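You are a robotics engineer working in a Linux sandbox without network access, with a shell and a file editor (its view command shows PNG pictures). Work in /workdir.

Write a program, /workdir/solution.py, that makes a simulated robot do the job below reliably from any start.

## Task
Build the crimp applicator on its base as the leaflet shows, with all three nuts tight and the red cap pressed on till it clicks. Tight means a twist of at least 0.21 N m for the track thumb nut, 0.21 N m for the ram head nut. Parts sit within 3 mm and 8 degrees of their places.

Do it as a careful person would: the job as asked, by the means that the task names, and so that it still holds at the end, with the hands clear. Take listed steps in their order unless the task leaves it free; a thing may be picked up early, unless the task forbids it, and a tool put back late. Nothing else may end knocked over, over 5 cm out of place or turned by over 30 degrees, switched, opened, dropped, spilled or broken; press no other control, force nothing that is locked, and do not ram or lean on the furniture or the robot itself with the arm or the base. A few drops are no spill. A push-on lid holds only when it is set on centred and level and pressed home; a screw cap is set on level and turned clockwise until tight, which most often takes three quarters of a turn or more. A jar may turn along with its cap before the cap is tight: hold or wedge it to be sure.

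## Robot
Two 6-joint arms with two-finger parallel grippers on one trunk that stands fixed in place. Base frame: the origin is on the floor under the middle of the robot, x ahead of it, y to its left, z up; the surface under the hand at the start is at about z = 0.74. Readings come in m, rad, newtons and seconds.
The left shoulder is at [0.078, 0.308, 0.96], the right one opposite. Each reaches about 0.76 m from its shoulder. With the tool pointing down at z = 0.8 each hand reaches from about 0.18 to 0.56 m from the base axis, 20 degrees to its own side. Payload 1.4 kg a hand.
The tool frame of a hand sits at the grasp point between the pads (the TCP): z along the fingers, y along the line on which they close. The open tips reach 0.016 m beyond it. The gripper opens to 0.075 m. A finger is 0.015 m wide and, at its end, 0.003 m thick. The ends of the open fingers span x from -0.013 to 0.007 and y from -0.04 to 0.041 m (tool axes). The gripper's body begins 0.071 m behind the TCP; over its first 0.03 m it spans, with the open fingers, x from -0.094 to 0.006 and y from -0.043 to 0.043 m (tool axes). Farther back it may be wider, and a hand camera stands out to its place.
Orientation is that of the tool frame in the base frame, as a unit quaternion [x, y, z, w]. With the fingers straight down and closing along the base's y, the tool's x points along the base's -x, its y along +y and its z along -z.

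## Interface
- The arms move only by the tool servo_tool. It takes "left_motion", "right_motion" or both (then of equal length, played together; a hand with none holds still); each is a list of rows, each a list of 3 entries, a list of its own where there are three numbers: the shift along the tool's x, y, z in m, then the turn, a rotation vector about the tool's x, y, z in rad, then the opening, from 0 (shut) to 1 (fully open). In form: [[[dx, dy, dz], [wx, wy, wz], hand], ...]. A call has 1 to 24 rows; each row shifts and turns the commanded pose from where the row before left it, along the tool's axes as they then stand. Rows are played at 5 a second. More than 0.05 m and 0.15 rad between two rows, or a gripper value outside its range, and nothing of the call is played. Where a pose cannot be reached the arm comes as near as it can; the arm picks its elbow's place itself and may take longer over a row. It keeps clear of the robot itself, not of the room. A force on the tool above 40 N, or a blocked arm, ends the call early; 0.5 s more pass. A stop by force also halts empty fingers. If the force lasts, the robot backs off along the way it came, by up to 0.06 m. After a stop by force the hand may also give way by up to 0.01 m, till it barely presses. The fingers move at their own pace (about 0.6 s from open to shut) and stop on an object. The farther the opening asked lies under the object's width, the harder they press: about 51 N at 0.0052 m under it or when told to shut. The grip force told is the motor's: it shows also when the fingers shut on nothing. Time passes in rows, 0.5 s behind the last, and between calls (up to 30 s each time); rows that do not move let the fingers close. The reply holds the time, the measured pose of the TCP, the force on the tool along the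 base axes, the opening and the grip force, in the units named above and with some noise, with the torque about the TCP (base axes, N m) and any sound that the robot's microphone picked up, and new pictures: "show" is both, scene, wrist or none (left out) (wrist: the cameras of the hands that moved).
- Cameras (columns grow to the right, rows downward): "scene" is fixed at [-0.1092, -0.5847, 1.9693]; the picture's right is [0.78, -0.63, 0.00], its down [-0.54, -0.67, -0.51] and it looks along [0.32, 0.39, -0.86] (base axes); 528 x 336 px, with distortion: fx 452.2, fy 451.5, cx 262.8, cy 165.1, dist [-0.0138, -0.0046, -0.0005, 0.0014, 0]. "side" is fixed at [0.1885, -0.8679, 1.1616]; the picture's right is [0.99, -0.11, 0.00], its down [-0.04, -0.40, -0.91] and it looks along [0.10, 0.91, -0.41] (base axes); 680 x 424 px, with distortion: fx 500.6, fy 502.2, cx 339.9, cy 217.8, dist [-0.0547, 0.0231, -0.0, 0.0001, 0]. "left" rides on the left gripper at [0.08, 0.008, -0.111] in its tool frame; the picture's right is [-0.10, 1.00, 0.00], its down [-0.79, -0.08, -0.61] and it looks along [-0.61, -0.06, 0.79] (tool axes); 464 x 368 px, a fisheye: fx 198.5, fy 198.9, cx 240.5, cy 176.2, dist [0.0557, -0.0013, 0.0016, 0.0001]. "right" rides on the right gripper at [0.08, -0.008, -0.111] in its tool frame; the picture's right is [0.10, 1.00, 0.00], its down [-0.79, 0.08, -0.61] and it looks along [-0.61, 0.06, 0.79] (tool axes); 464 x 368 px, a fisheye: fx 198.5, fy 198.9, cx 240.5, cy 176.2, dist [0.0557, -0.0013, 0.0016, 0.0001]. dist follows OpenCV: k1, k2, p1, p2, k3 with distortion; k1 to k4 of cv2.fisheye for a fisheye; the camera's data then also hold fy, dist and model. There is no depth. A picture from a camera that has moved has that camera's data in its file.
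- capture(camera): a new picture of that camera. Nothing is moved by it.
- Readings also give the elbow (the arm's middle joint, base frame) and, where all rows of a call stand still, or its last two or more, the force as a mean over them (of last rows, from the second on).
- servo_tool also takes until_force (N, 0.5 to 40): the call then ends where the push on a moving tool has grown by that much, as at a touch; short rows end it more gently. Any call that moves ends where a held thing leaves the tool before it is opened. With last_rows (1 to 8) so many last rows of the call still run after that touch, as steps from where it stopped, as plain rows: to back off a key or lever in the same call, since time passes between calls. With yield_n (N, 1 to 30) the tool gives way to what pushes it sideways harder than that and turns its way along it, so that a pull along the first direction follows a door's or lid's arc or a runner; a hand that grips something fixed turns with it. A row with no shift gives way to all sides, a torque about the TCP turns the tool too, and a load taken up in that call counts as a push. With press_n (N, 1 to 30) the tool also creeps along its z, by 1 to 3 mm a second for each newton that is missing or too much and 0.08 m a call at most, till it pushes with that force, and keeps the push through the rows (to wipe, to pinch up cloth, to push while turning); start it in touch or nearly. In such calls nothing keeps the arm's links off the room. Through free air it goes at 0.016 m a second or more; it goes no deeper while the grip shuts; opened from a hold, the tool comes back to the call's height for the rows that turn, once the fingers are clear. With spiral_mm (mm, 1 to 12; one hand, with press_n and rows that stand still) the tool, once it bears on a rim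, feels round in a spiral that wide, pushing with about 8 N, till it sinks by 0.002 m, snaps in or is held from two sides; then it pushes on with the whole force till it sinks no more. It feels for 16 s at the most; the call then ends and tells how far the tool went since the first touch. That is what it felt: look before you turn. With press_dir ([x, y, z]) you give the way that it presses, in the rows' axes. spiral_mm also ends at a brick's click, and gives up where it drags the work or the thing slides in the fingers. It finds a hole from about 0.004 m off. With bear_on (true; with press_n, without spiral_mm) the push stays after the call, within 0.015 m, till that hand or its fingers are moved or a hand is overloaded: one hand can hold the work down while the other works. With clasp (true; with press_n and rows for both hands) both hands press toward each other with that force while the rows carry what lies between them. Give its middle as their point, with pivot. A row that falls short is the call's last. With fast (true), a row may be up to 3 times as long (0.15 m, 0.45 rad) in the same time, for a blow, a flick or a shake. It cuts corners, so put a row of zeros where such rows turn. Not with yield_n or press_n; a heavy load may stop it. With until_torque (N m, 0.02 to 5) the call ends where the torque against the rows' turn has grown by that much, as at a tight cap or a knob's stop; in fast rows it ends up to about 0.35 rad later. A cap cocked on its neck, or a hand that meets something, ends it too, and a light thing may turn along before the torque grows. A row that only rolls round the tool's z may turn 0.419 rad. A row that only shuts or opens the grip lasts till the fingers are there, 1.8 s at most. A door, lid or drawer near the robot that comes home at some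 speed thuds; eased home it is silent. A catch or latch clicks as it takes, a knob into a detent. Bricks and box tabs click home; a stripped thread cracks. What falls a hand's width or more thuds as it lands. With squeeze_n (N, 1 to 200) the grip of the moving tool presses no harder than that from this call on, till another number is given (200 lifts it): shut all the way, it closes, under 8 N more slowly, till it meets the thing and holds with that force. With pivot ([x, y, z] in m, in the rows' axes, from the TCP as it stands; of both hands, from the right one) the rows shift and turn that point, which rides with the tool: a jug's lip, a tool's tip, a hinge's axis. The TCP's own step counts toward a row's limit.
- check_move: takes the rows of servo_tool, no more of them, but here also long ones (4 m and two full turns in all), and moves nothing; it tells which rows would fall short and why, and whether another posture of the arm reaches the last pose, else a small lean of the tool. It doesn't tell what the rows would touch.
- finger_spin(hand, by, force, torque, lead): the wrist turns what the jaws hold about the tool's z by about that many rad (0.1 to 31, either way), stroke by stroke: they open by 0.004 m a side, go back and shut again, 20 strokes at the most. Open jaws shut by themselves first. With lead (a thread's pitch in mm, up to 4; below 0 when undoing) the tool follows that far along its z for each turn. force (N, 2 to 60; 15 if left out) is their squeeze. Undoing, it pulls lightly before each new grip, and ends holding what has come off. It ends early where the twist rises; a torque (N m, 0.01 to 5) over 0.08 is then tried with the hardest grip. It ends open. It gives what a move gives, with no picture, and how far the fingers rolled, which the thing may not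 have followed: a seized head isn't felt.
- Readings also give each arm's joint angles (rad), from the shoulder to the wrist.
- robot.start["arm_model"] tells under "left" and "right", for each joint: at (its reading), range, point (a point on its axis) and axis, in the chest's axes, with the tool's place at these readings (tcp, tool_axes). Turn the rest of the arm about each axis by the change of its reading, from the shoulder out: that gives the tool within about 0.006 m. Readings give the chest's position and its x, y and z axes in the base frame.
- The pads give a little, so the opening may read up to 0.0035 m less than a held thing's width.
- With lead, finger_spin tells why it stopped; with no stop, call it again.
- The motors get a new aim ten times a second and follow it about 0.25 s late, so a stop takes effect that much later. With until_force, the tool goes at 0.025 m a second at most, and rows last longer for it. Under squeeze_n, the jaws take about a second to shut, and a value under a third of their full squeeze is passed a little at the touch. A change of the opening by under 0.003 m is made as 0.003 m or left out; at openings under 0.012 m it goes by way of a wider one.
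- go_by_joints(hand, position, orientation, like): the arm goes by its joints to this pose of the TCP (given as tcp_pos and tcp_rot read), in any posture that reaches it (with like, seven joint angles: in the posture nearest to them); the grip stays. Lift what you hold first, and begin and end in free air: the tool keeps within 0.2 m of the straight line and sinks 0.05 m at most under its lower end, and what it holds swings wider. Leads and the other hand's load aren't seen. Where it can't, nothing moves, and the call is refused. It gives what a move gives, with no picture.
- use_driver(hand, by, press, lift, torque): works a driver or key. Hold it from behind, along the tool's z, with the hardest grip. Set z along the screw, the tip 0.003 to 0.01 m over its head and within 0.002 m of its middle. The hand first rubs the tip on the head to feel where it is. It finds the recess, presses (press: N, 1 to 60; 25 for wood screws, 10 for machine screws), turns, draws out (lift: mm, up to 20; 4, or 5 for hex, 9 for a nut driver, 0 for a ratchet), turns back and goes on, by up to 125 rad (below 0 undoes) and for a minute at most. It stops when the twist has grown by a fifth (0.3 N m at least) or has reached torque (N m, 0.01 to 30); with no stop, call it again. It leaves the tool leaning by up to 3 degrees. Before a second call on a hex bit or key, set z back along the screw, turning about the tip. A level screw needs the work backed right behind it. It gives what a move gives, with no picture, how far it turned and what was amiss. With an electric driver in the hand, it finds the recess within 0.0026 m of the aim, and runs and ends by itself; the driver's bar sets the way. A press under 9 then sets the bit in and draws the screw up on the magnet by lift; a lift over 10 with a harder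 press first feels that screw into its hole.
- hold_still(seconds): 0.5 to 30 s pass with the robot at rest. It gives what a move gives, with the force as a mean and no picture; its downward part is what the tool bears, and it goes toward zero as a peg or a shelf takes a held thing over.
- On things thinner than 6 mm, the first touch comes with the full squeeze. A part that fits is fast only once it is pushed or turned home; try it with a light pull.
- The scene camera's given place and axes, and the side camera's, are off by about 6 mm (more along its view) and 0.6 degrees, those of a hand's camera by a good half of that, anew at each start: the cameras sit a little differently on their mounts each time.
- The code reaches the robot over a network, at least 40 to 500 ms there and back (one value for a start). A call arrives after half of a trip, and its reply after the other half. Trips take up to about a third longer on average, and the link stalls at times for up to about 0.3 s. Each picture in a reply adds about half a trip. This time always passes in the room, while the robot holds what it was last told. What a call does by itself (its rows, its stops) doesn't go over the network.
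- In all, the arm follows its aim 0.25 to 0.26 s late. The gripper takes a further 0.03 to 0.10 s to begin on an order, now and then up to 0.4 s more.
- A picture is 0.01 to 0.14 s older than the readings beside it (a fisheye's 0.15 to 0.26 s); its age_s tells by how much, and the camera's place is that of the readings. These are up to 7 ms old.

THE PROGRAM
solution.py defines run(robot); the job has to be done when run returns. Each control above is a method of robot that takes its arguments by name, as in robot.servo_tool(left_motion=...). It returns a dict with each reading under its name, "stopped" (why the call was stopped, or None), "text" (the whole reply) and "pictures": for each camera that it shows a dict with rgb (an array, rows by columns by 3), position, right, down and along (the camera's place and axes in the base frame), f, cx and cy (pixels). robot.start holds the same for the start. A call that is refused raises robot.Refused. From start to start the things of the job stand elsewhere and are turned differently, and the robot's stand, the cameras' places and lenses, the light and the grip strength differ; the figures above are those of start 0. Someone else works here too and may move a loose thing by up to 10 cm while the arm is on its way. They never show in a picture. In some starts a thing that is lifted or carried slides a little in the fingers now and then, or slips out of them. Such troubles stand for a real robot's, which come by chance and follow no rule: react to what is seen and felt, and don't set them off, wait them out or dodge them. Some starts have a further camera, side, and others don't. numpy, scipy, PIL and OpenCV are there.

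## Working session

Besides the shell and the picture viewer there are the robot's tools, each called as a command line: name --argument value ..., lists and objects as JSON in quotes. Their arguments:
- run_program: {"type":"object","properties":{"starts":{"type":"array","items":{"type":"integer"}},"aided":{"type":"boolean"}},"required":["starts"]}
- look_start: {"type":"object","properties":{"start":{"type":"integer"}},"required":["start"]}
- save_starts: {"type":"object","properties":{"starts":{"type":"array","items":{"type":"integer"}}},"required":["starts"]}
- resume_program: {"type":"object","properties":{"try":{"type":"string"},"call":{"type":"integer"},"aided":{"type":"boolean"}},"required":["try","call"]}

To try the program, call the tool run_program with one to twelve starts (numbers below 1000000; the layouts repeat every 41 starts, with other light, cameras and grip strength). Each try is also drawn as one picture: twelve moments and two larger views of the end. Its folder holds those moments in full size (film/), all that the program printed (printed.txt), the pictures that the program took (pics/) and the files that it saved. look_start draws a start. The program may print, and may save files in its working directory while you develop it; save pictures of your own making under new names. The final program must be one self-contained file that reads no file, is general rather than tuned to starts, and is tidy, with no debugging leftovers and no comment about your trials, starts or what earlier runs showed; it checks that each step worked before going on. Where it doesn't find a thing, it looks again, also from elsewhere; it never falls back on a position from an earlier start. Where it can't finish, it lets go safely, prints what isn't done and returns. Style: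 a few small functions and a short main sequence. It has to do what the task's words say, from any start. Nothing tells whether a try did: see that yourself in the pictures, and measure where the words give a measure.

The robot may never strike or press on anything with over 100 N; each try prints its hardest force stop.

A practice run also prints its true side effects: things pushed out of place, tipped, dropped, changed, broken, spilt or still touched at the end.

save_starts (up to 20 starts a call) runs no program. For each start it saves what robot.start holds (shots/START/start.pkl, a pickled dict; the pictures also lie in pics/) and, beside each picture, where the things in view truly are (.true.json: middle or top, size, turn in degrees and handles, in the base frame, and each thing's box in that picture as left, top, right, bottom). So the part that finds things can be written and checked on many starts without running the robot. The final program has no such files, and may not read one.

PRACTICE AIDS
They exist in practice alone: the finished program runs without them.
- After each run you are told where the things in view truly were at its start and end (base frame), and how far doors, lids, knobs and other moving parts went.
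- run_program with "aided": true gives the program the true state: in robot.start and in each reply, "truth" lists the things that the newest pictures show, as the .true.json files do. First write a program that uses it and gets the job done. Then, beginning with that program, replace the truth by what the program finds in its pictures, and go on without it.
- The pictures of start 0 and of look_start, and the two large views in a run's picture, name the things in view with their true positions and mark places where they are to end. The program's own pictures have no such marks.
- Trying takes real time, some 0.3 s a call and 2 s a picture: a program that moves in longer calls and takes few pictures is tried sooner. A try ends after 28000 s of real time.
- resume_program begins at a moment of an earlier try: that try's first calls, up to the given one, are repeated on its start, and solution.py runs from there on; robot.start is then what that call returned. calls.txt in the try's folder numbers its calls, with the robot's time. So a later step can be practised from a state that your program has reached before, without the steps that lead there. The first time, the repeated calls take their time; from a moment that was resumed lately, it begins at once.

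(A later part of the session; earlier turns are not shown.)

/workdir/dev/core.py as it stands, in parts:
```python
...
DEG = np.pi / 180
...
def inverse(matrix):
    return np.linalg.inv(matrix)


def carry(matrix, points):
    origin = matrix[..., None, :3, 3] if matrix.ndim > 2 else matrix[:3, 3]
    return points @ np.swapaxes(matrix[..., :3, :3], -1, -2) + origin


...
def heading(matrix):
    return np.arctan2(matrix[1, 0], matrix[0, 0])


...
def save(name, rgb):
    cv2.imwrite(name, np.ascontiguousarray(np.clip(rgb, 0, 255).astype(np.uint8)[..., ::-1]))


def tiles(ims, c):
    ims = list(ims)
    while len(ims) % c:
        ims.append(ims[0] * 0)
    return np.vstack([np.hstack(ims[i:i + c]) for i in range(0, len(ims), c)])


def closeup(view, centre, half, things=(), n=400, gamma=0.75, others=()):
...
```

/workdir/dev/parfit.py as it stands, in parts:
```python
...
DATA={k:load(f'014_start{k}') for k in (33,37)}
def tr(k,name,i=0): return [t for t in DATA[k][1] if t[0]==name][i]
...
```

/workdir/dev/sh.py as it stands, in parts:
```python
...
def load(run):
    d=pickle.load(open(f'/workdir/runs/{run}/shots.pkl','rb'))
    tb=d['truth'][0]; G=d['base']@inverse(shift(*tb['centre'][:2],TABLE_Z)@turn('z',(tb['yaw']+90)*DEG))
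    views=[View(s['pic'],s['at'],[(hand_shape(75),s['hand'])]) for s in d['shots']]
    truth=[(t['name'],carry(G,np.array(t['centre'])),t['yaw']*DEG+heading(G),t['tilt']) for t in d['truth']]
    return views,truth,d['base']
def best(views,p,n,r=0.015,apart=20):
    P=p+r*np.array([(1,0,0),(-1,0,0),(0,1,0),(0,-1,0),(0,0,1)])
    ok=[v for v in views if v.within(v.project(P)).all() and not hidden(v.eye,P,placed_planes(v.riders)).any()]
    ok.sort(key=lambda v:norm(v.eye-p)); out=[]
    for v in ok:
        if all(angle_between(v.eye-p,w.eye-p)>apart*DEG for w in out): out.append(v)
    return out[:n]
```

```bash
cd /workdir; cat src/e_arm.py src/f_calibrate.py
```

```text
# ---------------------------------------------------------------- one arm

FRICTION = np.array([0.17, 0.8, 0.33, 0.22, 0.25, 0.2]) * DEG
STIFFNESS = np.array([80.0, 80, 80, 20, 12, 10])
BACKLASH = 0.16 * DEG
# Doubts about an arm's joint zeros, sag, backlash, stand and camera mount.
TUNING_DOUBT = np.r_[spread(0, 3)[3:], spread(0, 3)[3:], np.array([0.01, 0.1, 0.15, 0.6, 0.6, 0.01]) * DEG,
                     np.array([0.2, 0.04, 0.04, 0.04, 0.04, 0.1]) * DEG, spread(3, 0.7), spread(3.5, 0.4)]


class Arm:
    def __init__(self, robot, side):
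        self.robot, self.side, self.sign = robot, side, {"right": 1, "left": -1}[side]
        self.tuning, self.slack, self.droop = np.zeros(30), np.zeros(6), np.zeros(6)
        self.joints, self.grip, self.load = None, 1.0, None
        self.read(robot.start)
        self.aim = forward(self.sign, self.joints)
        self.told_mount = inverse(self.aim) @ camera_pose(robot.start["pictures"][side])

    def read(self, reply):
        """Takes in a reply; the joint angles are sharpened with the finer reading of the hand's pose."""
        self.reply = reply
        angles = np.array(reply[self.side + "_joint angles"])[[0, 1, 3, 4, 5, 6]] - [0, 0, 0, 0, np.pi / 2, 0]
        joints = angles * [self.sign, 1, 1, 1, self.sign, self.sign]
        told = pose(reply[self.side + "_tcp_pos"], Rotation.from_quat(reply[self.side + "_tcp_rot"]).as_matrix())
        noise = np.r_[spread(0.1, 0.07), np.full(6, 0.04 * DEG)]
        rates = np.vstack([jacobian(self.sign, joints), np.eye(6)]) / noise[:, None]
        errors = np.r_[gap(told, forward(self.sign, joints)), np.zeros(6)] / noise
        self.pass_through(joints + np.linalg.lstsq(rates, errors, rcond=None)[0])
        self.width = reply[self.side + "_width"]

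    def pass_through(self, joints):
        if self.joints is not None:
            self.slack = np.clip(self.slack + (joints - self.joints) / BACKLASH, -1, 1)
        self.joints = joints

    def errors(self, joints, slack, tuning):
        return tuning[:6] + tuning[6:12] * weight_levers(self.sign, joints) - tuning[12:18] * slack

    def stand(self, tuning):
        foot = pose(shoulder(self.sign))
        return nudged(foot, tuning[18:24]) @ inverse(foot)

    def hand_at(self, joints, slack=0.0, tuning=None):
        """Where the hand truly is when the motors read these angles."""
        tuning = self.tuning if tuning is None else tuning
        return self.stand(tuning) @ forward(self.sign, joints + self.errors(joints, slack, tuning))

    def joints_for(self, hands):
        true = backward(self.sign, inverse(self.stand(self.tuning)) @ hands)
        joints = true
        for _ in range(3):
            joints = true - self.errors(joints, 0.0, self.tuning)
        return joints

    @property
    def hand(self):
        return self.hand_at(self.joints, self.slack)

    @property
    def mount(self):
        return nudged(self.told_mount, self.tuning[24:])

    def look(self):
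        picture = self.robot.capture(camera=self.side)["pictures"][self.side]
        return self.view(picture)

    def view(self, picture):
        riders = [(hand_shape(round(self.width / MM)), self.hand)]
        if self.load:
            riders.append((self.load.shape, self.hand @ self.load.in_hand))
        return View(picture, self.hand @ self.mount, riders)

    def send(self, aims, grip=None, rest=2, **options):
        """Plays the motor aims as rows. Returns whether all of them were played."""
        self.grip = self.grip if grip is None else float(np.clip(grip, 0, 1))
        poses = [self.aim]
        for target in list(forward(self.sign, np.reshape(aims, (-1, 6)))):
            last, step = poses[-1], gap(target, poses[-1])
            count = int(max(norm(step[:3]) / 0.048, norm(step[3:]) / 0.145)) + 1
            poses += [nudged(last, step * (i + 1) / count) for i in range(count)]
        poses += poses[-1:] * rest
        steps = gap(inverse(np.array(poses[:-1])) @ np.array(poses[1:]), np.eye(4))
        rows = [[step[:3].tolist(), step[3:].tolist(), self.grip] for step in steps]
        for first in range(0, len(rows), 24):
            reply = self.robot.servo_tool(**{self.side + "_motion": rows[first:first + 24]}, **options)
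            if reply["stopped"] or "short" in reply["text"]:
                note("stopped:", reply["stopped"], [line for line in reply["text"].split("\n") if "short" in line])
                self.read(reply)
                self.anchor()
                return False
        self.aim = poses[-1]
        self.reply = reply
        return True

    def anchor(self):
        """Aims the motors at where the arm is, so that the commanded pose is known again."""
        self.aim, self.droop = forward(self.sign, self.joints), np.zeros(6)
        like = np.insert(self.joints * [self.sign, 1, 1, 1, self.sign, self.sign] + [0, 0, 0, 0, np.pi / 2, 0], 2, 0)
        self.read(self.robot.go_by_joints(hand=self.side, position=self.aim[:3, 3].tolist(), like=like.tolist(),
                                          orientation=Rotation.from_matrix(self.aim[:3, :3]).as_quat().tolist()))

    def follow(self, path, grip=None, rest=2, free=True, push=0.0):
        """Moves through the joint angles of the path, with the aims leading by the joints' friction."""
        aims, last, way = [], self.joints, np.zeros(6)
        for joints in path:
            moving = np.abs(joints - last) > 0.03 * DEG
            way, last = np.where(moving, np.sign(joints - last), way), np.where(moving, joints, last)
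            aims.append(joints + self.droop + way * FRICTION)
        if not self.send(np.array(aims) + push, grip, rest):
            raise Trouble(f"the {self.side} arm was stopped")
        for joints in path[:-1]:
            self.pass_through(joints)
        self.read(self.reply)
        if free:
            self.droop = np.clip(self.droop + 0.4 * (path[-1] - self.joints), -1.5 * DEG, 1.5 * DEG)

    def straight(self, start, goal, pace):
        """The joint angles along a straight line of the hand."""
        step = gap(goal, start)
        count = int(max(norm(step[:3]) / pace, norm(step[3:]) / 0.12)) + 1
        path = self.joints_for(nudged(start, np.arange(1, count + 1)[:, None] / count * step))
        if joint_room(path).min() < -0.04:
            raise Trouble(f"the {self.side} arm can't go straight there")
        return path

    def glide(self, goal, pace=10 * MM, **options):
        self.follow(self.straight(self.hand_at(self.joints), goal, pace), **options)

    def open_to(self, width, rest=3, **options):
        self.send([], width / OPENING, rest, **options)
        self.read(self.reply)

    def bulk(self, joints, things, width=None):
        """How far the hand and its load stay from the things in these postures."""
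        hands = self.hand_at(joints)
        room = clearance(hand_with_camera(round((width or self.width) / MM)), hands, things)
        if self.load:
            room = np.minimum(room, clearance(self.load.shape, hands @ self.load.in_hand, things))
        return room

    def between(self, start, goal, pace):
        hands = forward(self.sign, np.linspace(start, goal, 9))
        steps = gap(hands[1:], hands[:-1])
        count = int(8 * max(norm(steps[:, :3]).max() / pace, norm(steps[:, 3:]).max() / 0.13)) + 1
        return np.linspace(start, goal, count + 1)[1:]

    def lifted(self, joints, height):
        """The posture with the shoulder raised until the hand is at least this high."""
        choices = joints + np.arange(0, 0.9, 0.02)[:, None] * [0, -1, 0, 1, 0, 0]
        choices = np.clip(choices, np.minimum(JOINT_LOW, joints), np.maximum(JOINT_HIGH, joints))
        heights = self.hand_at(choices)[:, 2, 3]
        return choices[np.argmax(heights >= min(height, heights.max()))]

    def travel(self, goal, things, width=None):
        """Goes to the posture by the lowest way that stays clear of the things."""
        ends = np.array([self.joints, goal])
        widest = max(self.width, width or 0)
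        needed = min(12 * MM, self.bulk(ends, things, widest).min() - 2 * MM)
        for height in TABLE_Z + np.array([0, 0.06, 0.09, 0.12, 0.15, 0.18, 0.22, 0.27]):
            stops = [self.joints, self.lifted(self.joints, height), self.lifted(goal, height), goal]
            legs = [self.between(a, b, 12 * MM) for a, b in zip(stops, stops[1:])]
            rooms = [self.bulk(leg, things, widest).min() for leg in legs]
            if min(rooms) >= needed and (rooms[1] >= 12 * MM or len(legs[1]) < 3):
                break
        else:
            raise Trouble(f"the {self.side} arm finds no clear way")
        path = []
        for a, b, pace in zip(stops, stops[1:], (0.025, 0.04, 0.025)):
            if np.abs(a - b).max() > 1e-6:
                path += [*self.between(a, b, pace), b]
        self.follow(path or [goal], None if width is None else width / OPENING, rest=1)


# ---------------------------------------------------------------- finding the base and tuning the arms on it

def top_view(view, xs, ys, height):
    """The picture laid flat on a level plane, rows along x; NaN where the plane is not seen."""
    points = np.stack(np.broadcast_arrays(xs[:, None], ys, height), -1)
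    pixels = view.project(points)
    shown = view.within(pixels)
    shown[shown] = ~hidden(view.eye, points[shown], placed_planes(view.riders), -4 * MM)
    return np.where(shown[..., None], sample(view.image, pixels), np.nan)


def dark_plates(view):
    """Poses at which the picture shows a dark patch as large as the base, the likeliest first."""
    cell = 4 * MM
    xs, ys = np.arange(0.22, 0.80, cell), np.arange(-0.36, 0.40, cell)
    grey = np.log(top_view(view, xs, ys, TABLE_Z + PLATE_TOP * MM).mean(2) + 5)
    grey = np.nan_to_num(np.clip(grey - np.nanmedian(grey), -0.6, 0.1)).astype(np.float32)
    grid = np.stack(np.meshgrid(*[np.arange(-40, 41) * cell] * 2, indexing="ij"), -1)
    found = []
    for yaw in np.arange(-30, 31, 6) * DEG:
        outside = (np.abs(grid @ turn("z", yaw)[:2, :2]) - BASE.bounds[1, :2]).max(-1)
        inner, outer = outside < 0, (outside > 0) & (outside < 25 * MM)
        scores = cv2.filter2D(grey, -1, 0.7 * outer / outer.sum() - inner / inner.sum())
        i, j = np.unravel_index(scores.argmax(), scores.shape)
        found.append((scores.max(), shift(xs[i], ys[j], TABLE_Z) @ turn("z", yaw)))
    return [at for _, at in sorted(found, key=lambda item: -item[0])[:3]]


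def fit_base(view, guesses, radius, others=()):
    doubt = spread(15, 4)
    fits = [fit(BASE, view.slid(BASE, guess, radius, others), [view], doubt, others, WIDE, view_error=spread(0.02, 0.01))
            for guess in guesses]
    best = max(fits, key=lambda found: found.support)
    return fit(BASE, best.at, [view], doubt, others, MEDIUM, view_error=spread(0.2, 0.07))


def shown_share(arm, view, hands, points):
    """For each pose of the hand: the share of the points that its camera would see."""
    local = carry(inverse(hands), points).reshape(-1, 3)
    probe = View.__new__(View)
    probe.__dict__.update(view.__dict__, at=arm.mount)
    shown = probe.within(probe.project(local))
    shown[shown] = ~hidden(probe.eye, local[shown], hand_shape(round(arm.width / MM)).planes, -3 * MM)
    return shown.reshape(len(hands), -1).mean(1)


def tuning_postures(arm, view, base, things, count):
    """Postures, as unlike each other as can be, from which the camera has a good view of the base."""
    joints = np.random.default_rng(0).uniform(JOINT_LOW + 0.1, JOINT_HIGH - 0.1, (60000, 6))
    hands = arm.hand_at(joints)
    distance = norm((hands @ arm.mount)[:, :3, 3] - base[:3, 3])
    keep = (distance < 0.31) & (hands[:, 2, 3] > TABLE_Z + 0.15) & (hands[:, 2, 2] < -0.6)
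    keep &= arm.sign * (hands[:, 1, 3] - base[1, 3]) < 0.08
    joints, hands = joints[keep], hands[keep]
    keep = shown_share(arm, view, hands, carry(base, BASE.points[::25])) > 0.9
    keep &= carry(hands, hand_with_camera(75).vertices)[..., 2].min(1) > TABLE_Z + 0.135
    joints = joints[keep][arm.bulk(joints[keep], things) >= 15 * MM]
    chosen = [arm.joints]
    for _ in range(count):
        apart = norm((joints[:, None] - chosen) * [2, 2, 1.5, 1, 1.5, 0.6]).min(1)
        chosen.append(joints[apart.argmax()])
    tour = [chosen.pop(0)]
    while chosen:
        tour.append(chosen.pop(int(np.argmin(norm(np.array(chosen) - tour[-1])))))
    return tour[1:]


def root(information):
    values, vectors = np.linalg.eigh((information + information.T) / 2)
    return (vectors * np.sqrt(np.maximum(values, 0))).T


def tune(sightings, fingers, base):
    """Sets the arms' tunings so that all their sightings agree on one level base. Returns it and the misses."""
    arms = [arm for arm in sightings if sightings[arm]]
    data = [[np.array(column) for column in zip(*sightings[arm])] for arm in arms]

    def level_base(values):
        return nudged(base, [values[0], values[1], 0, 0, 0, values[2]])

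    def misses(values):
        for arm, tuning, (joints, slack, seen, _) in zip(arms, values[3:].reshape(-1, 30), data):
            cameras = arm.hand_at(joints, slack, tuning) @ nudged(arm.told_mount, tuning[24:])
            yield gap(cameras @ seen, level_base(values))

    def residuals(values):
        parts = [values[:3]]
        for arm, tuning, miss, (*_, weights) in zip(arms, values[3:].reshape(-1, 30), misses(values), data):
            parts += [tuning / TUNING_DOUBT, (weights @ miss[..., None]).ravel()]
            if arm in fingers:
                seen, weight = fingers[arm]
                parts.append(weight @ gap(nudged(arm.told_mount, tuning[24:]) @ seen, np.eye(4)))
        return np.concatenate(parts)

    values = least_squares(residuals, np.concatenate([np.zeros(3)] + [arm.tuning for arm in arms]), loss="soft_l1",
                           f_scale=2, x_scale=np.r_[0.01, 0.01, 0.02, np.tile(TUNING_DOUBT, len(arms))], ftol=1e-4).x
    for arm, tuning in zip(arms, values[3:].reshape(-1, 30)):
        arm.tuning = tuning
    return level_base(values), np.vstack(list(misses(values)))


def fit_fingers(arm, views):
    """The hand's pose in the camera's frame, from its fingers' edges, and how firmly they tell it."""
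    shape, copies = hand_shape(75), []
    for view in views:
        copies.append(View.__new__(View))
        copies[-1].__dict__.update(view.__dict__, at=arm.mount, riders=[])
    starts = [view.slid(shape, np.eye(4), 16, twists=(0,)) for view in copies[:3]]
    found = max((fit(shape, np.eye(4), copies, spread(3.5, 0.5), (), WIDE, start, spread(0.02, 0.01)) for start in starts),
                key=lambda found: found.support)
    note(arm.side, "fingers", gap(found.at, np.eye(4)) * 1e3, found.support)
    blur = inverse(np.eye(6) + found.information * spread(0.3, 0.2) ** 2) @ found.information
    return inverse(arm.mount) @ found.at, root(blur)


def park(arm, things):
    arm.travel(np.array([-0.45 * arm.sign, 0.1, 1.62, 1.42, 0, 0]), things)


def lookout(arm, step=0):
    """A posture high over the middle of the table, from which the camera looks for the base."""
    hand = shift(0.38 + 0.03 * step, -0.07 * arm.sign, 0.95) @ turn("z", 0.3 * arm.sign * step) @ turn("y", -20 * DEG)
    return arm.joints_for(hand @ FINGERS_DOWN)


def search_base(arm, things, others=()):
    for step in (0, 1, -1, 2):
        arm.travel(lookout(arm, step), things)
        view = arm.look()
        found = fit_base(view, dark_plates(view), 14, others)
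        note("search", found.support, found.count, found.at[:3, 3])
        if found.support > GOOD_BASE:
            return view, found
    raise Trouble("the base is not to be seen")


GOOD_BASE = 0.25


def calibrate(arms):
    """Tunes both arms on the base and returns its pose; starts afresh if the base is moved meanwhile."""
    room = [(TABLE, shift(z=TABLE_Z)), (TRUNK, np.eye(4))]
    for arm in arms:
        arm.anchor()
        park(arm, room)
    for _ in range(4):
        sightings, fingers, base = {arm: [] for arm in arms}, {}, None
        for arm, count in ((arms[0], 9), (arms[1], 9), (arms[0], 0)):
            view, found = search_base(arm, room)
            base = shift(*found.at[:2, 3], TABLE_Z) @ turn("z", heading(found.at)) if base is None else base
            things, views = room + [(BASE, base), (LEAFLET, base)], []
            for joints in [None] + tuning_postures(arm, view, base, things, count):
                if joints is not None:
                    arm.travel(joints, things)
                    view = arm.look()
                    found = fit_base(view, [base], 20 if len(views) < 5 else 8)
                note(arm.side, round(found.support, 2), found.count, gap(found.at, base) * 1e3)
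                views.append(view)
                if found.support > GOOD_BASE:
                    sightings[arm].append((arm.joints, arm.slack, inverse(view.at) @ found.at, root(found.information)))
                    if len(views) == 3:
                        fingers[arm] = fit_fingers(arm, views)
                    base, misses = tune(sightings, fingers, base)
            park(arm, things)
        note("misses", misses * 1e3, *[arm.tuning.reshape(5, 6) * [[1 / DEG], [1 / DEG], [1 / DEG], [1e3], [1e3]] for arm in arms], sep="\n")
        if min(len(seen) for seen in sightings.values()) >= 8 and norm(misses[:, :3]).max() < 2.5 * MM:
            return base
    raise Trouble("the arms could not be tuned on the base")
```

```bash
cd /workdir; cat dev/devtools.py dev/sh.py dev/parfit.py dev/pf1.py dev/x2.py; ls runs | tail -20
```

```text
import pickle, time, os, sys
np.set_printoptions(precision=2, suppress=True, linewidth=220)
T0 = time.time()
NOTE_FILE = [None]


def note(*words, **kw):
    if NOTE_FILE[0] is None:
        NOTE_FILE[0] = open("log.txt", "w") if "runs" in os.getcwd() else sys.stdout
    print("%4d" % (time.time() - T0), *words, file=NOTE_FILE[0], flush=True, **kw)


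def save(name, rgb):
    cv2.imwrite(name, np.ascontiguousarray(np.clip(rgb, 0, 255).astype(np.uint8)[..., ::-1]))


def tiles(ims, c):
    ims = list(ims)
    while len(ims) % c:
        ims.append(ims[0] * 0)
    return np.vstack([np.hstack(ims[i:i + c]) for i in range(0, len(ims), c)])


def closeup(view, centre, half, things=(), n=400, gamma=0.75, others=()):
    d = unit(np.asarray(centre) - view.eye)
    u = unit(np.cross(d, UP if abs(d[2]) < 0.98 else (1, 0, 0))); v = np.cross(d, u)
    g = np.linspace(-half, half, n)
    m = view.project(centre + g[None, :, None] * u + g[:, None, None] * v).astype(np.float32)
    im = cv2.remap(view.image, m, None, cv2.INTER_CUBIC)
    im = (255 * (np.clip(im, 0, 255) / 255) ** gamma).astype(np.uint8)
    for k, (shape, at) in enumerate(things):
        P = carry(at, view.visible(shape, at, [t for j, t in enumerate(things) if j != k] + list(others))[0]) - view.eye
        P = P[P @ d > 0.01]
        P = P / (P @ d)[:, None] * norm(centre - view.eye)
        for q in (np.c_[P @ u, P @ v] + half) / (2 * half) * (n - 1):
            if np.abs(q).max() < 2000:
                cv2.circle(im, (int(q[0] * 16), int(q[1] * 16)), 13, ((0, 255, 0), (255, 0, 255), (0, 255, 255))[k % 3], -1, cv2.LINE_AA, 4)
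    return im
import sys; sys.path.insert(0,'/workdir/dev')
from core import *
def load(run):
    d=pickle.load(open(f'/workdir/runs/{run}/shots.pkl','rb'))
    tb=d['truth'][0]; G=d['base']@inverse(shift(*tb['centre'][:2],TABLE_Z)@turn('z',(tb['yaw']+90)*DEG))
    views=[View(s['pic'],s['at'],[(hand_shape(75),s['hand'])]) for s in d['shots']]
    truth=[(t['name'],carry(G,np.array(t['centre'])),t['yaw']*DEG+heading(G),t['tilt']) for t in d['truth']]
    return views,truth,d['base']
def best(views,p,n,r=0.015,apart=20):
    P=p+r*np.array([(1,0,0),(-1,0,0),(0,1,0),(0,-1,0),(0,0,1)])
    ok=[v for v in views if v.within(v.project(P)).all() and not hidden(v.eye,P,placed_planes(v.riders)).any()]
    ok.sort(key=lambda v:norm(v.eye-p)); out=[]
    for v in ok:
        if all(angle_between(v.eye-p,w.eye-p)>apart*DEG for w in out): out.append(v)
    return out[:n]
from sh import *
class P(dict):
    __getattr__=dict.__getitem__
def visidx(v,sh,at,others):
    Pn,T=sh.outline(carry(inverse(at),v.eye)); p,t=v.visible(sh,at,others)
    d={tuple(x):i for i,x in enumerate(np.c_[Pn,T])}; return p,t,np.array([d[tuple(x)] for x in np.c_[p,t]],int)
def parfit(mk,par,names,inst,reaches=(3,3,2,2,2,1.5,1.5,1.5,1.5),prior=0.3,pol=True):
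    """inst: list of dict(at,views,doubt,others)"""
    par=P(par); K=len(names)+1
    for I in inst: I['off']=np.zeros((len(I['views']),6)); I['at0']=I['at']
    for reach in reaches:
        sh=mk(par); alt=[mk(P({**par,n:par[n]+0.002})) for n in names]
        N=K+sum(6+6*len(I['views']) for I in inst); A=np.zeros((N,N)); b=np.zeros(N); A[:K,:K]=np.eye(K)*prior; o=K; rs=[]; sup=[]
        for I in inst:
            I['o']=o; A[o:o+6,o:o+6]+=np.diag(I['doubt']**-2.); b[o:o+6]+=gap(I['at0'],I['at'])/I['doubt']**2
            for k,v in enumerate(I['views']):
                s=o+6+6*k; E=spread(0.5,0.15); A[s:s+6,s:s+6]+=np.diag(E**-2.); b[s:s+6]-=I['off'][k]/E**2
                at=nudged(I['at'],I['off'][k]); p,t,idx=visidx(v,sh,at,I.get('others',()))
                if len(p)<5: continue
                X=carry(at,p); u,n,d,w=v.match(X,t@at[:3,:3].T,reach); rs.append((w*d*d).sum()/w.sum()); sup.append(w.mean())
                g=np.sum((v.project(X+1e-5*np.eye(3)[:,None])-u)*n,-1).T/1e-5; Jp=np.c_[g,np.cross(X-at[:3,3],g)]
                eye=carry(inverse(at),v.eye); P0=sh.outline(eye)[0]; cols=[]
                for a in alt:
                    P1=a.outline(eye)[0]; D=(P1-P0)[idx]/0.002 if len(P1)==len(P0) else 0*p
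                    D[np.abs(D).max(1)>0.01]=0; cols.append((D@at[:3,:3].T*g).sum(1))
                po=np.sign(sample(v.image,u+(d[:,None]+1)*n).mean(1)-sample(v.image,u+(d[:,None]-1)*n).mean(1))*pol
                J=np.c_[np.array(cols).T.reshape(len(p),-1),po,Jp,Jp]; ix=np.r_[:K,o:o+6,s:s+6]; W=w/0.4**2
                A[np.ix_(ix,ix)]+=(J.T*W)@J; b[ix]+=J.T@(W*d)
            o+=6+6*len(I['views'])
        x=np.linalg.solve(A,b)
        for n,dx in zip(names,x): par[n]+=dx
        for I in inst: I['at']=nudged(I['at'],x[I['o']:I['o']+6]); I['off']+=x[I['o']+6:I['o']+6+I['off'].size].reshape(-1,6)
    sd=np.sqrt(np.diag(inverse(A)))
    print('rms %.2f sup %.2f pol %.2f'%(np.sqrt(np.mean(rs)),np.mean(sup),x[K-1]),' '.join(f'{n}={par[n]:.2f}({s:.2f})' for n,s in zip(names,sd)))
    return mk(par),par
DATA={k:load(f'014_start{k}') for k in (33,37)}
def tr(k,name,i=0): return [t for t in DATA[k][1] if t[0]==name][i]
def inst(k,at,sh,n=8,doubt=spread(4,6),others=(),r=0.012,far=0.26,search=0):
    c=carry(at,sh.bounds.mean(0)); vs=[v for v in best(DATA[k][0],c,n,r,12) if norm(v.eye-c)<far]
    rng=np.random.default_rng(0); starts=[at]+[nudged(at,rng.normal(0,1,6)*doubt) for _ in range(search)]
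    f=max((fit(sh,at,vs[:5],doubt,others,WIDE,s) for s in starts),key=lambda f:f.support); return dict(at=f.at,views=vs,doubt=doubt,others=others,k=k)
def show(sh,insts,half,n=2):
    return [closeup(I['views'][j],carry(I['at'],sh.bounds.mean(0)),half,[(sh,nudged(I['at'],I['off'][j]))],n=320,gamma=0.65,others=I['others']) for I in insts for j in range(min(n,len(I['views'])))]
def report(insts):
    for I in insts:
        B=DATA[I['k']][2]; g=gap(inverse(B)@I['at'],np.eye(4)); print('   in base',g[:3]*1e3,g[3:]/DEG,len(I['views']))
def upright(k,name,h,i=0,dyaw=0):
    t=tr(k,name,i); return pose(t[1]-[0,0,h/2*MM])@turn('z',t[2]+np.pi/2+dyaw)
from parfit import *
ims=[]; R={}
ring=lambda p:Shape().rod(0,0,p.r,(0,p.h),bore=p.b)
def go(name,mk,par,ats,half,n=2,names=None,**kw):
    sh=mk(P(par)); I=[inst(k,at,sh,**kw) for k,at in ats]; print(name,end=': '); sh,par=parfit(mk,par,names or list(par),I); report(I); ims.extend(show(sh,I,half,n)); R[name]=(dict(par),[(i['k'],i['at']) for i in I]); return I
if __name__=='__main__':
  go('spacer',ring,dict(r=10,h=16,b=4.6),[(37,upright(37,'track spacer',16))],0.02)
  go('washer',ring,dict(r=11,h=8,b=4.6),[(37,upright(37,'drag washer',8)),(37,upright(37,'drag washer',8,1)),(33,upright(33,'drag washer',8))],0.02,1)
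  go('bush',ring,dict(r=12.5,h=12,b=3.6),[(37,upright(37,'pivot bush',12))],0.02)
  go('idial',ring,dict(r=16.5,h=10,b=4.6),[(37,upright(37,'insulation dial',10)),(33,upright(33,'insulation dial',10))],0.03,1)
  go('wdial',ring,dict(r=21,h=10,b=4.6),[(33,upright(33,'wire dial',10)),(37,upright(37,'wire dial',10))],0.03,1,doubt=spread(3,15),search=10)
  nut=lambda p:Shape().rod(0,0,p.br,(0,p.bh)).rod(0,0,p.r,(p.bh,p.h)).circle(0,0,p.b,0).circle(0,0,p.b2,p.h)
  go('thumb',nut,dict(br=8.5,bh=6,r=14,h=16,b=4.5,b2=4.5),[(33,shift(.515,.25,.748)),(37,shift(.465,.244,.748)),(37,shift(.476,.166,.748))],0.025,1,search=10)
  nut2=lambda p:Shape().rod(0,0,p.br,(0,p.bh)).rod(0,0,p.r,(p.bh,p.h)).circle(0,0,p.b,0)
  go('head',nut2,dict(br=8.5,bh=6,r=14,h=16,b=4.5),[(33,shift(.296,-.399,.756)@turn('x',np.pi)),(37,shift(.265,-.385,.74))],0.025,2,search=20,far=0.3)
  go('cap',lambda p:Shape().rod(0,0,p.r,(0,p.h)),dict(r=9,h=12),[(33,shift(.58,.227,.748))],0.02,search=5)
  bar=lambda p:Shape().box((p.x0,p.x1),(p.y0,p.y1),(0,p.h)).circle(0,p.d/2,p.b,p.h).circle(0,-p.d/2,p.b2,p.h)
  go('guide',bar,dict(x0=-12,x1=12,y0=-46,y1=46,h=8,d=60,b=4.6,b2=4.6),[(k,upright(k,'strip guide',8)) for k in (33,37)],0.055,1)
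  go('lever',bar,dict(x0=-10,x1=10,y0=-39,y1=39,h=10,d=56,b=3.5,b2=3.5),[(k,upright(k,'feed lever',10)) for k in (33,37)],0.05,2)
  save('v/a.png',tiles(ims,6))


def run(robot):
    arms = [Arm(robot, "left"), Arm(robot, "right")]
    base = calibrate(arms)
    note(base[:3, 3] * 1e3, heading(base) / DEG)
    ram = [t for t in robot.start["truth"] if "ram" in t["name"]][0]
    room = [(TABLE, shift(z=TABLE_Z)), (TRUNK, np.eye(4)), (BASE, base), (LEAFLET, base)]
    zones = Shape().box((-230, 150), (100, 480), (0, 35)).box((-230, 150), (-450, -100), (0, 45)).box((-130, 70), (-400, -230), (0, 88))
    zones.box((-50, 60), (-230, -160), (0, 122 if ram["tilt"] < 20 else 50))
    things = room + [(zones, base)]
    shots = []
    rng = np.random.default_rng(1)
    for arm, targets in zip(arms, ([(-145, 335), (-75, 335), (0, 330), (-120, 220), (-40, 210), (42, 220)], [(20, -195), (-30, -200), (42, -285), (42, -355), (-40, -320), (-100, -320), (-160, -200), (-170, -330)])):
        view = arm.look()
        joints = rng.uniform(JOINT_LOW + 0.1, JOINT_HIGH - 0.1, (300000, 6))
        hands = arm.hand_at(joints)
        ok = (hands[:, 2, 3] > TABLE_Z + 0.04) & (hands[:, 2, 3] < TABLE_Z + 0.17) & (hands[:, 2, 2] < -0.5) & (hands[:, 0, 3] > 0.25)
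        joints, hands = joints[ok], hands[ok]
        for t in targets:
            p = carry(base, np.array([*t, 20]) * MM)
            eyes = (hands @ arm.mount)[:, :3, 3]
            d = norm(eyes - p)
            idx = np.argsort(d)[:4000]
            idx = idx[shown_share(arm, view, hands[idx], p + np.array([(0.03, 0, 0), (-0.03, 0, 0), (0, 0.03, 0), (0, -0.03, 0), (0, 0, 0.02)])) > 0.99][:500]
            idx = idx[arm.bulk(joints[idx], things) >= 14 * MM]
            chosen = []
            for k in range(4):
                if len(idx):
                    chosen.append(idx[0])
                    idx = idx[angle_between(eyes[idx] - p, eyes[idx[0]] - p) > 35 * DEG]
            for i in chosen:
                try:
                    arm.travel(joints[i], things)
                except Trouble as e:
                    note(e)
                    continue
                r = robot.capture(camera=arm.side)
                pic = r["pictures"][arm.side]
                shots.append(dict(side=arm.side, pic=pic, at=arm.hand @ arm.mount, hand=arm.hand, target=t, truth=r["truth"]))
                note(arm.side, t, d[i])
        park(arm, things)
    pickle.dump(dict(shots=shots, base=base, truth=robot.start["truth"]), open("shots.pkl", "wb"))
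004_start0
005_start0
006_start4
007_start0
008_start41
009_start41
010_start11
011_start33
012_start33
013_start33
014_start33
014_start37
```

```bash
cd /workdir; ls v | head -80; ls start0/pics; cat up.py; python -c "
import json;d=json.load(open('shots/33/'+[f for f in __import__('os').listdir('shots/33') if f.endswith('.json')][0])) if False else None
import os;print(os.listdir('shots/33'))"
```

```text
a.png
b.png
basepar.pkl
c.png
d.png
fit7.pkl
leaf.pkl
000_left.json
000_left.png
000_right.json
000_right.png
000_scene.json
000_scene.png
000_side.json
000_side.png
import sys,cv2
a=sys.argv
im=cv2.imread(a[1]); s=float(a[3])
if len(a)>4:
    x0,y0,x1,y1=map(int,a[4:8]); im=im[y0:y1,x0:x1]
cv2.imwrite(a[2],cv2.resize(im,None,fx=s,fy=s,interpolation=cv2.INTER_CUBIC))
['start.pkl', 'pics']
```

View /workdir/start0/pics/000_side.png

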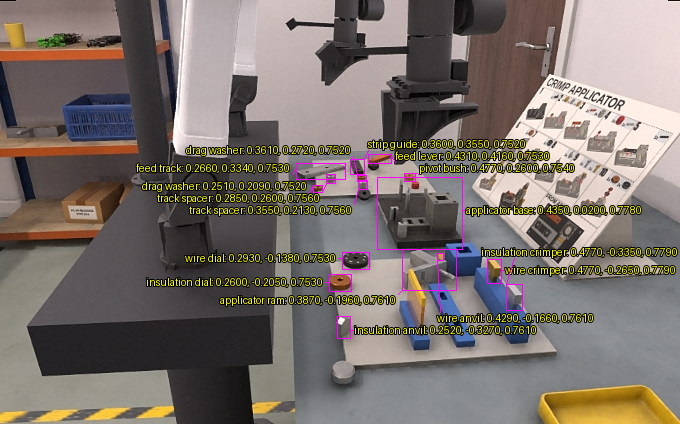

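```bash
cd /workdir; cat > dev/pv.py <<'E'
from parfit import *
ims=[]
for k in (33,37):
    for t in DATA[k][1]: print(k,t[0],(carry(inverse(DATA[k][2]),t[1])*1e3).round(1),round(t[2]/DEG-heading(DATA[k][2])/DEG+90,1),t[3])
for k in (33,37):
    t=tr(k,'feed track')
    for v in best(DATA[k][0],t[1],4,0.03,20): ims.append(closeup(v,t[1],0.07,n=480,gamma=0.7))
save('v/a.png',tiles(ims,4))
E
cd dev; sed -i "s#'v/a.png'#'/workdir/v/a.png'#" pv.py; python pv.py
```

```text
33 applicator base [ 0.  0. 38.] 0.0 0
33 track spacer [-194.  230.   12.] -68.0 32
33 drag washer [-90. 240.  12.] 0.0 0
33 track spacer [ 18. 130.  10.] 96.0 90
33 drag washer [ 12. 417.   9.] 57.0 29
33 feed track [-193.  323.   12.] 214.0 8
33 strip guide [-75. 335.  12.] 0.0 0
33 pivot bush [129.  75.   6.] 253.0 0
33 feed lever [ 62. 302.  13.] -29.0 0
33 applicator ram [ -66. -209.   21.] -76.0 86
33 wire anvil [ -80. -269.   21.] -46.0 0
33 wire crimper [  42. -285.   39.] 0.0 0
33 insulation anvil [ -64. -352.   21.] 192.0 0
33 insulation crimper [  42. -355.   39.] 0.0 0
33 wire dial [-189. -193.   12.] -49.0 20
33 insulation dial [-169. -280.   13.] 223.0 0
37 applicator base [ 0.  0. 38.] 0.0 0
37 track spacer [-150.  240.   16.] 0.0 0
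37 drag washer [-88. 223.  12.] 169.0 0
37 track spacer [-194.  155.   12.] -76.0 32
37 drag washer [-126.  165.   12.] 20.0 0
37 feed track [-193.  335.   11.] 180.0 16
37 strip guide [-75. 335.  12.] 0.0 0
37 pivot bush [ 47. 185.  14.] 264.0 0
37 feed lever [ 19. 320.  13.] 94.0 0
37 applicator ram [   1. -195.   60.] 0.0 1
37 wire anvil [-164. -197.   21.] 40.0 0
37 wire crimper [  42. -285.   39.] 0.0 0
37 insulation anvil [-203. -302.   13.] 227.0 0
37 insulation crimper [  42. -355.   39.] 0.0 0
37 wire dial [-101. -142.   11.] -15.0 17
37 insulation dial [ -77. -210.   13.] 108.0 0
```

View /workdir/v/a.png

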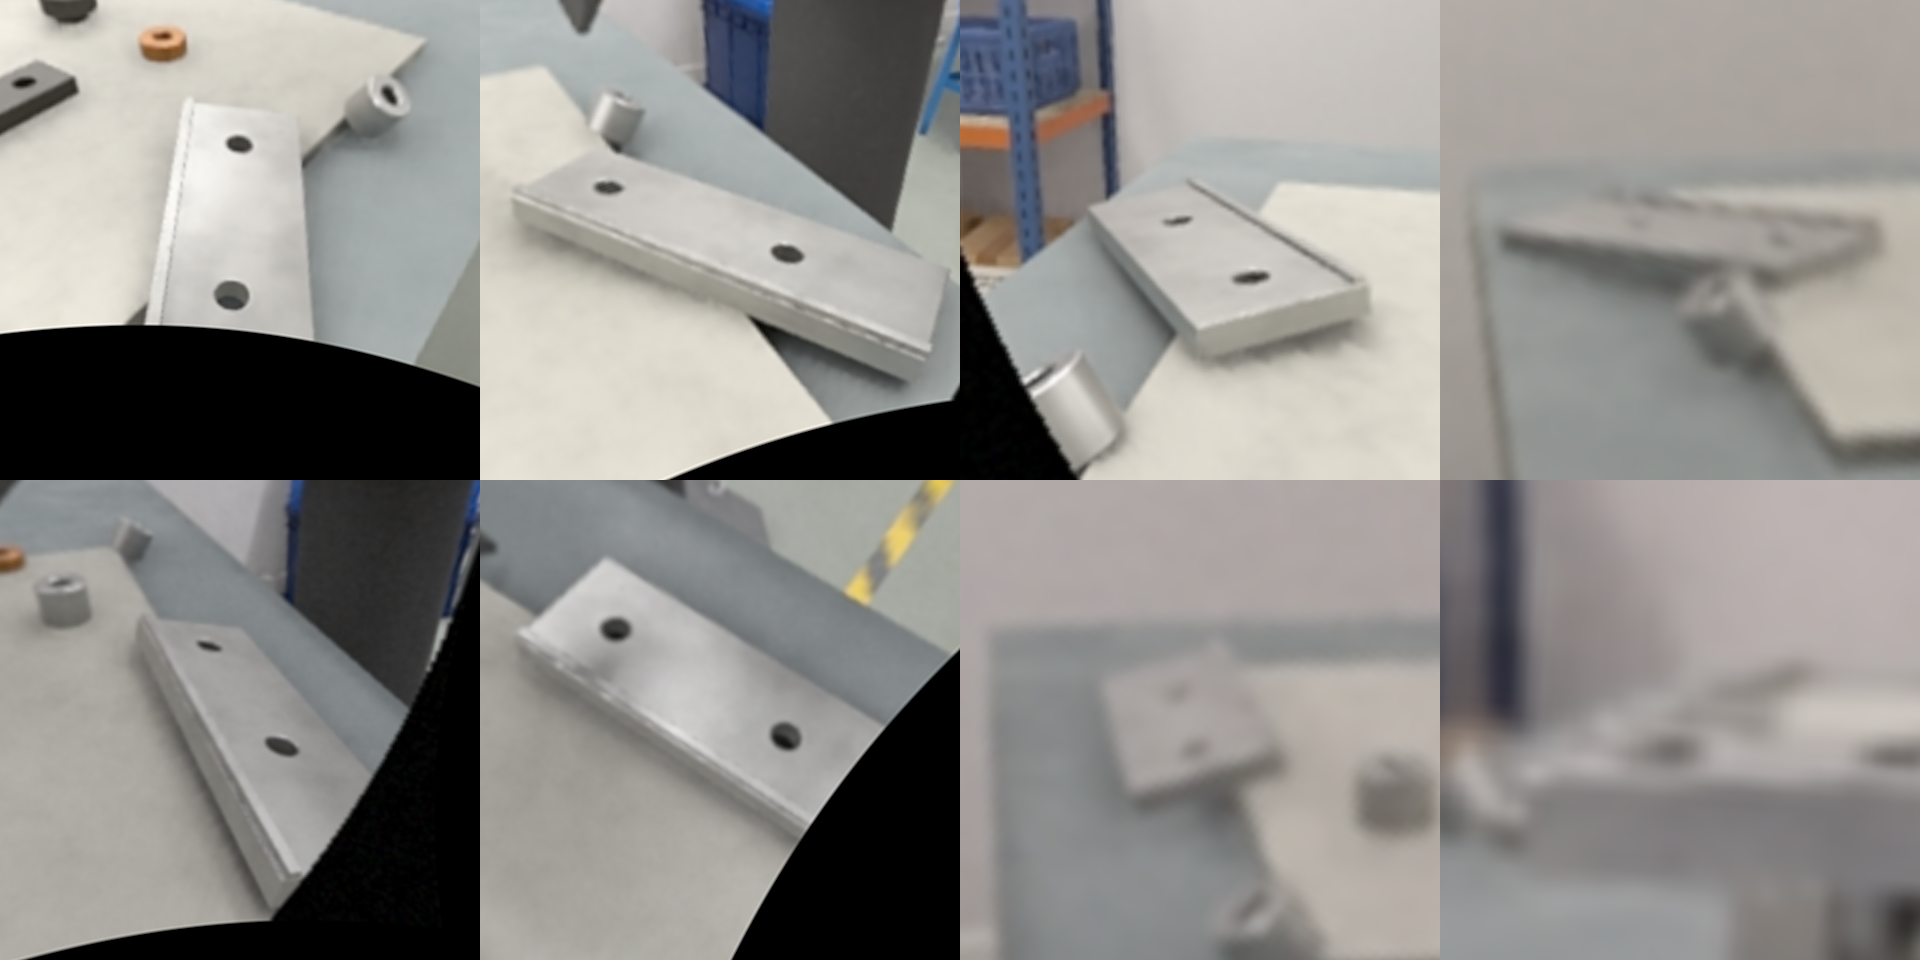

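```bash
cd /workdir/dev; cat > pv.py <<'E'
from parfit import *
ims=[]
for k in (33,37):
    t=tr(k,'applicator ram')
    for v in best(DATA[k][0],t[1],6,0.03,18): ims.append(closeup(v,t[1],0.075,n=400,gamma=0.7))
save('/workdir/v/a.png',tiles(ims,4))
ims=[]
for k,name in ((33,'wire anvil'),(33,'insulation anvil'),(37,'wire anvil'),(37,'insulation anvil')):
    t=tr(k,name)
    for v in best(DATA[k][0],t[1],4,0.012,18): ims.append(closeup(v,t[1],0.025,n=300,gamma=0.7))
save('/workdir/v/b.png',tiles(ims,4))
E
python pv.py
```

```text
(no output)
```

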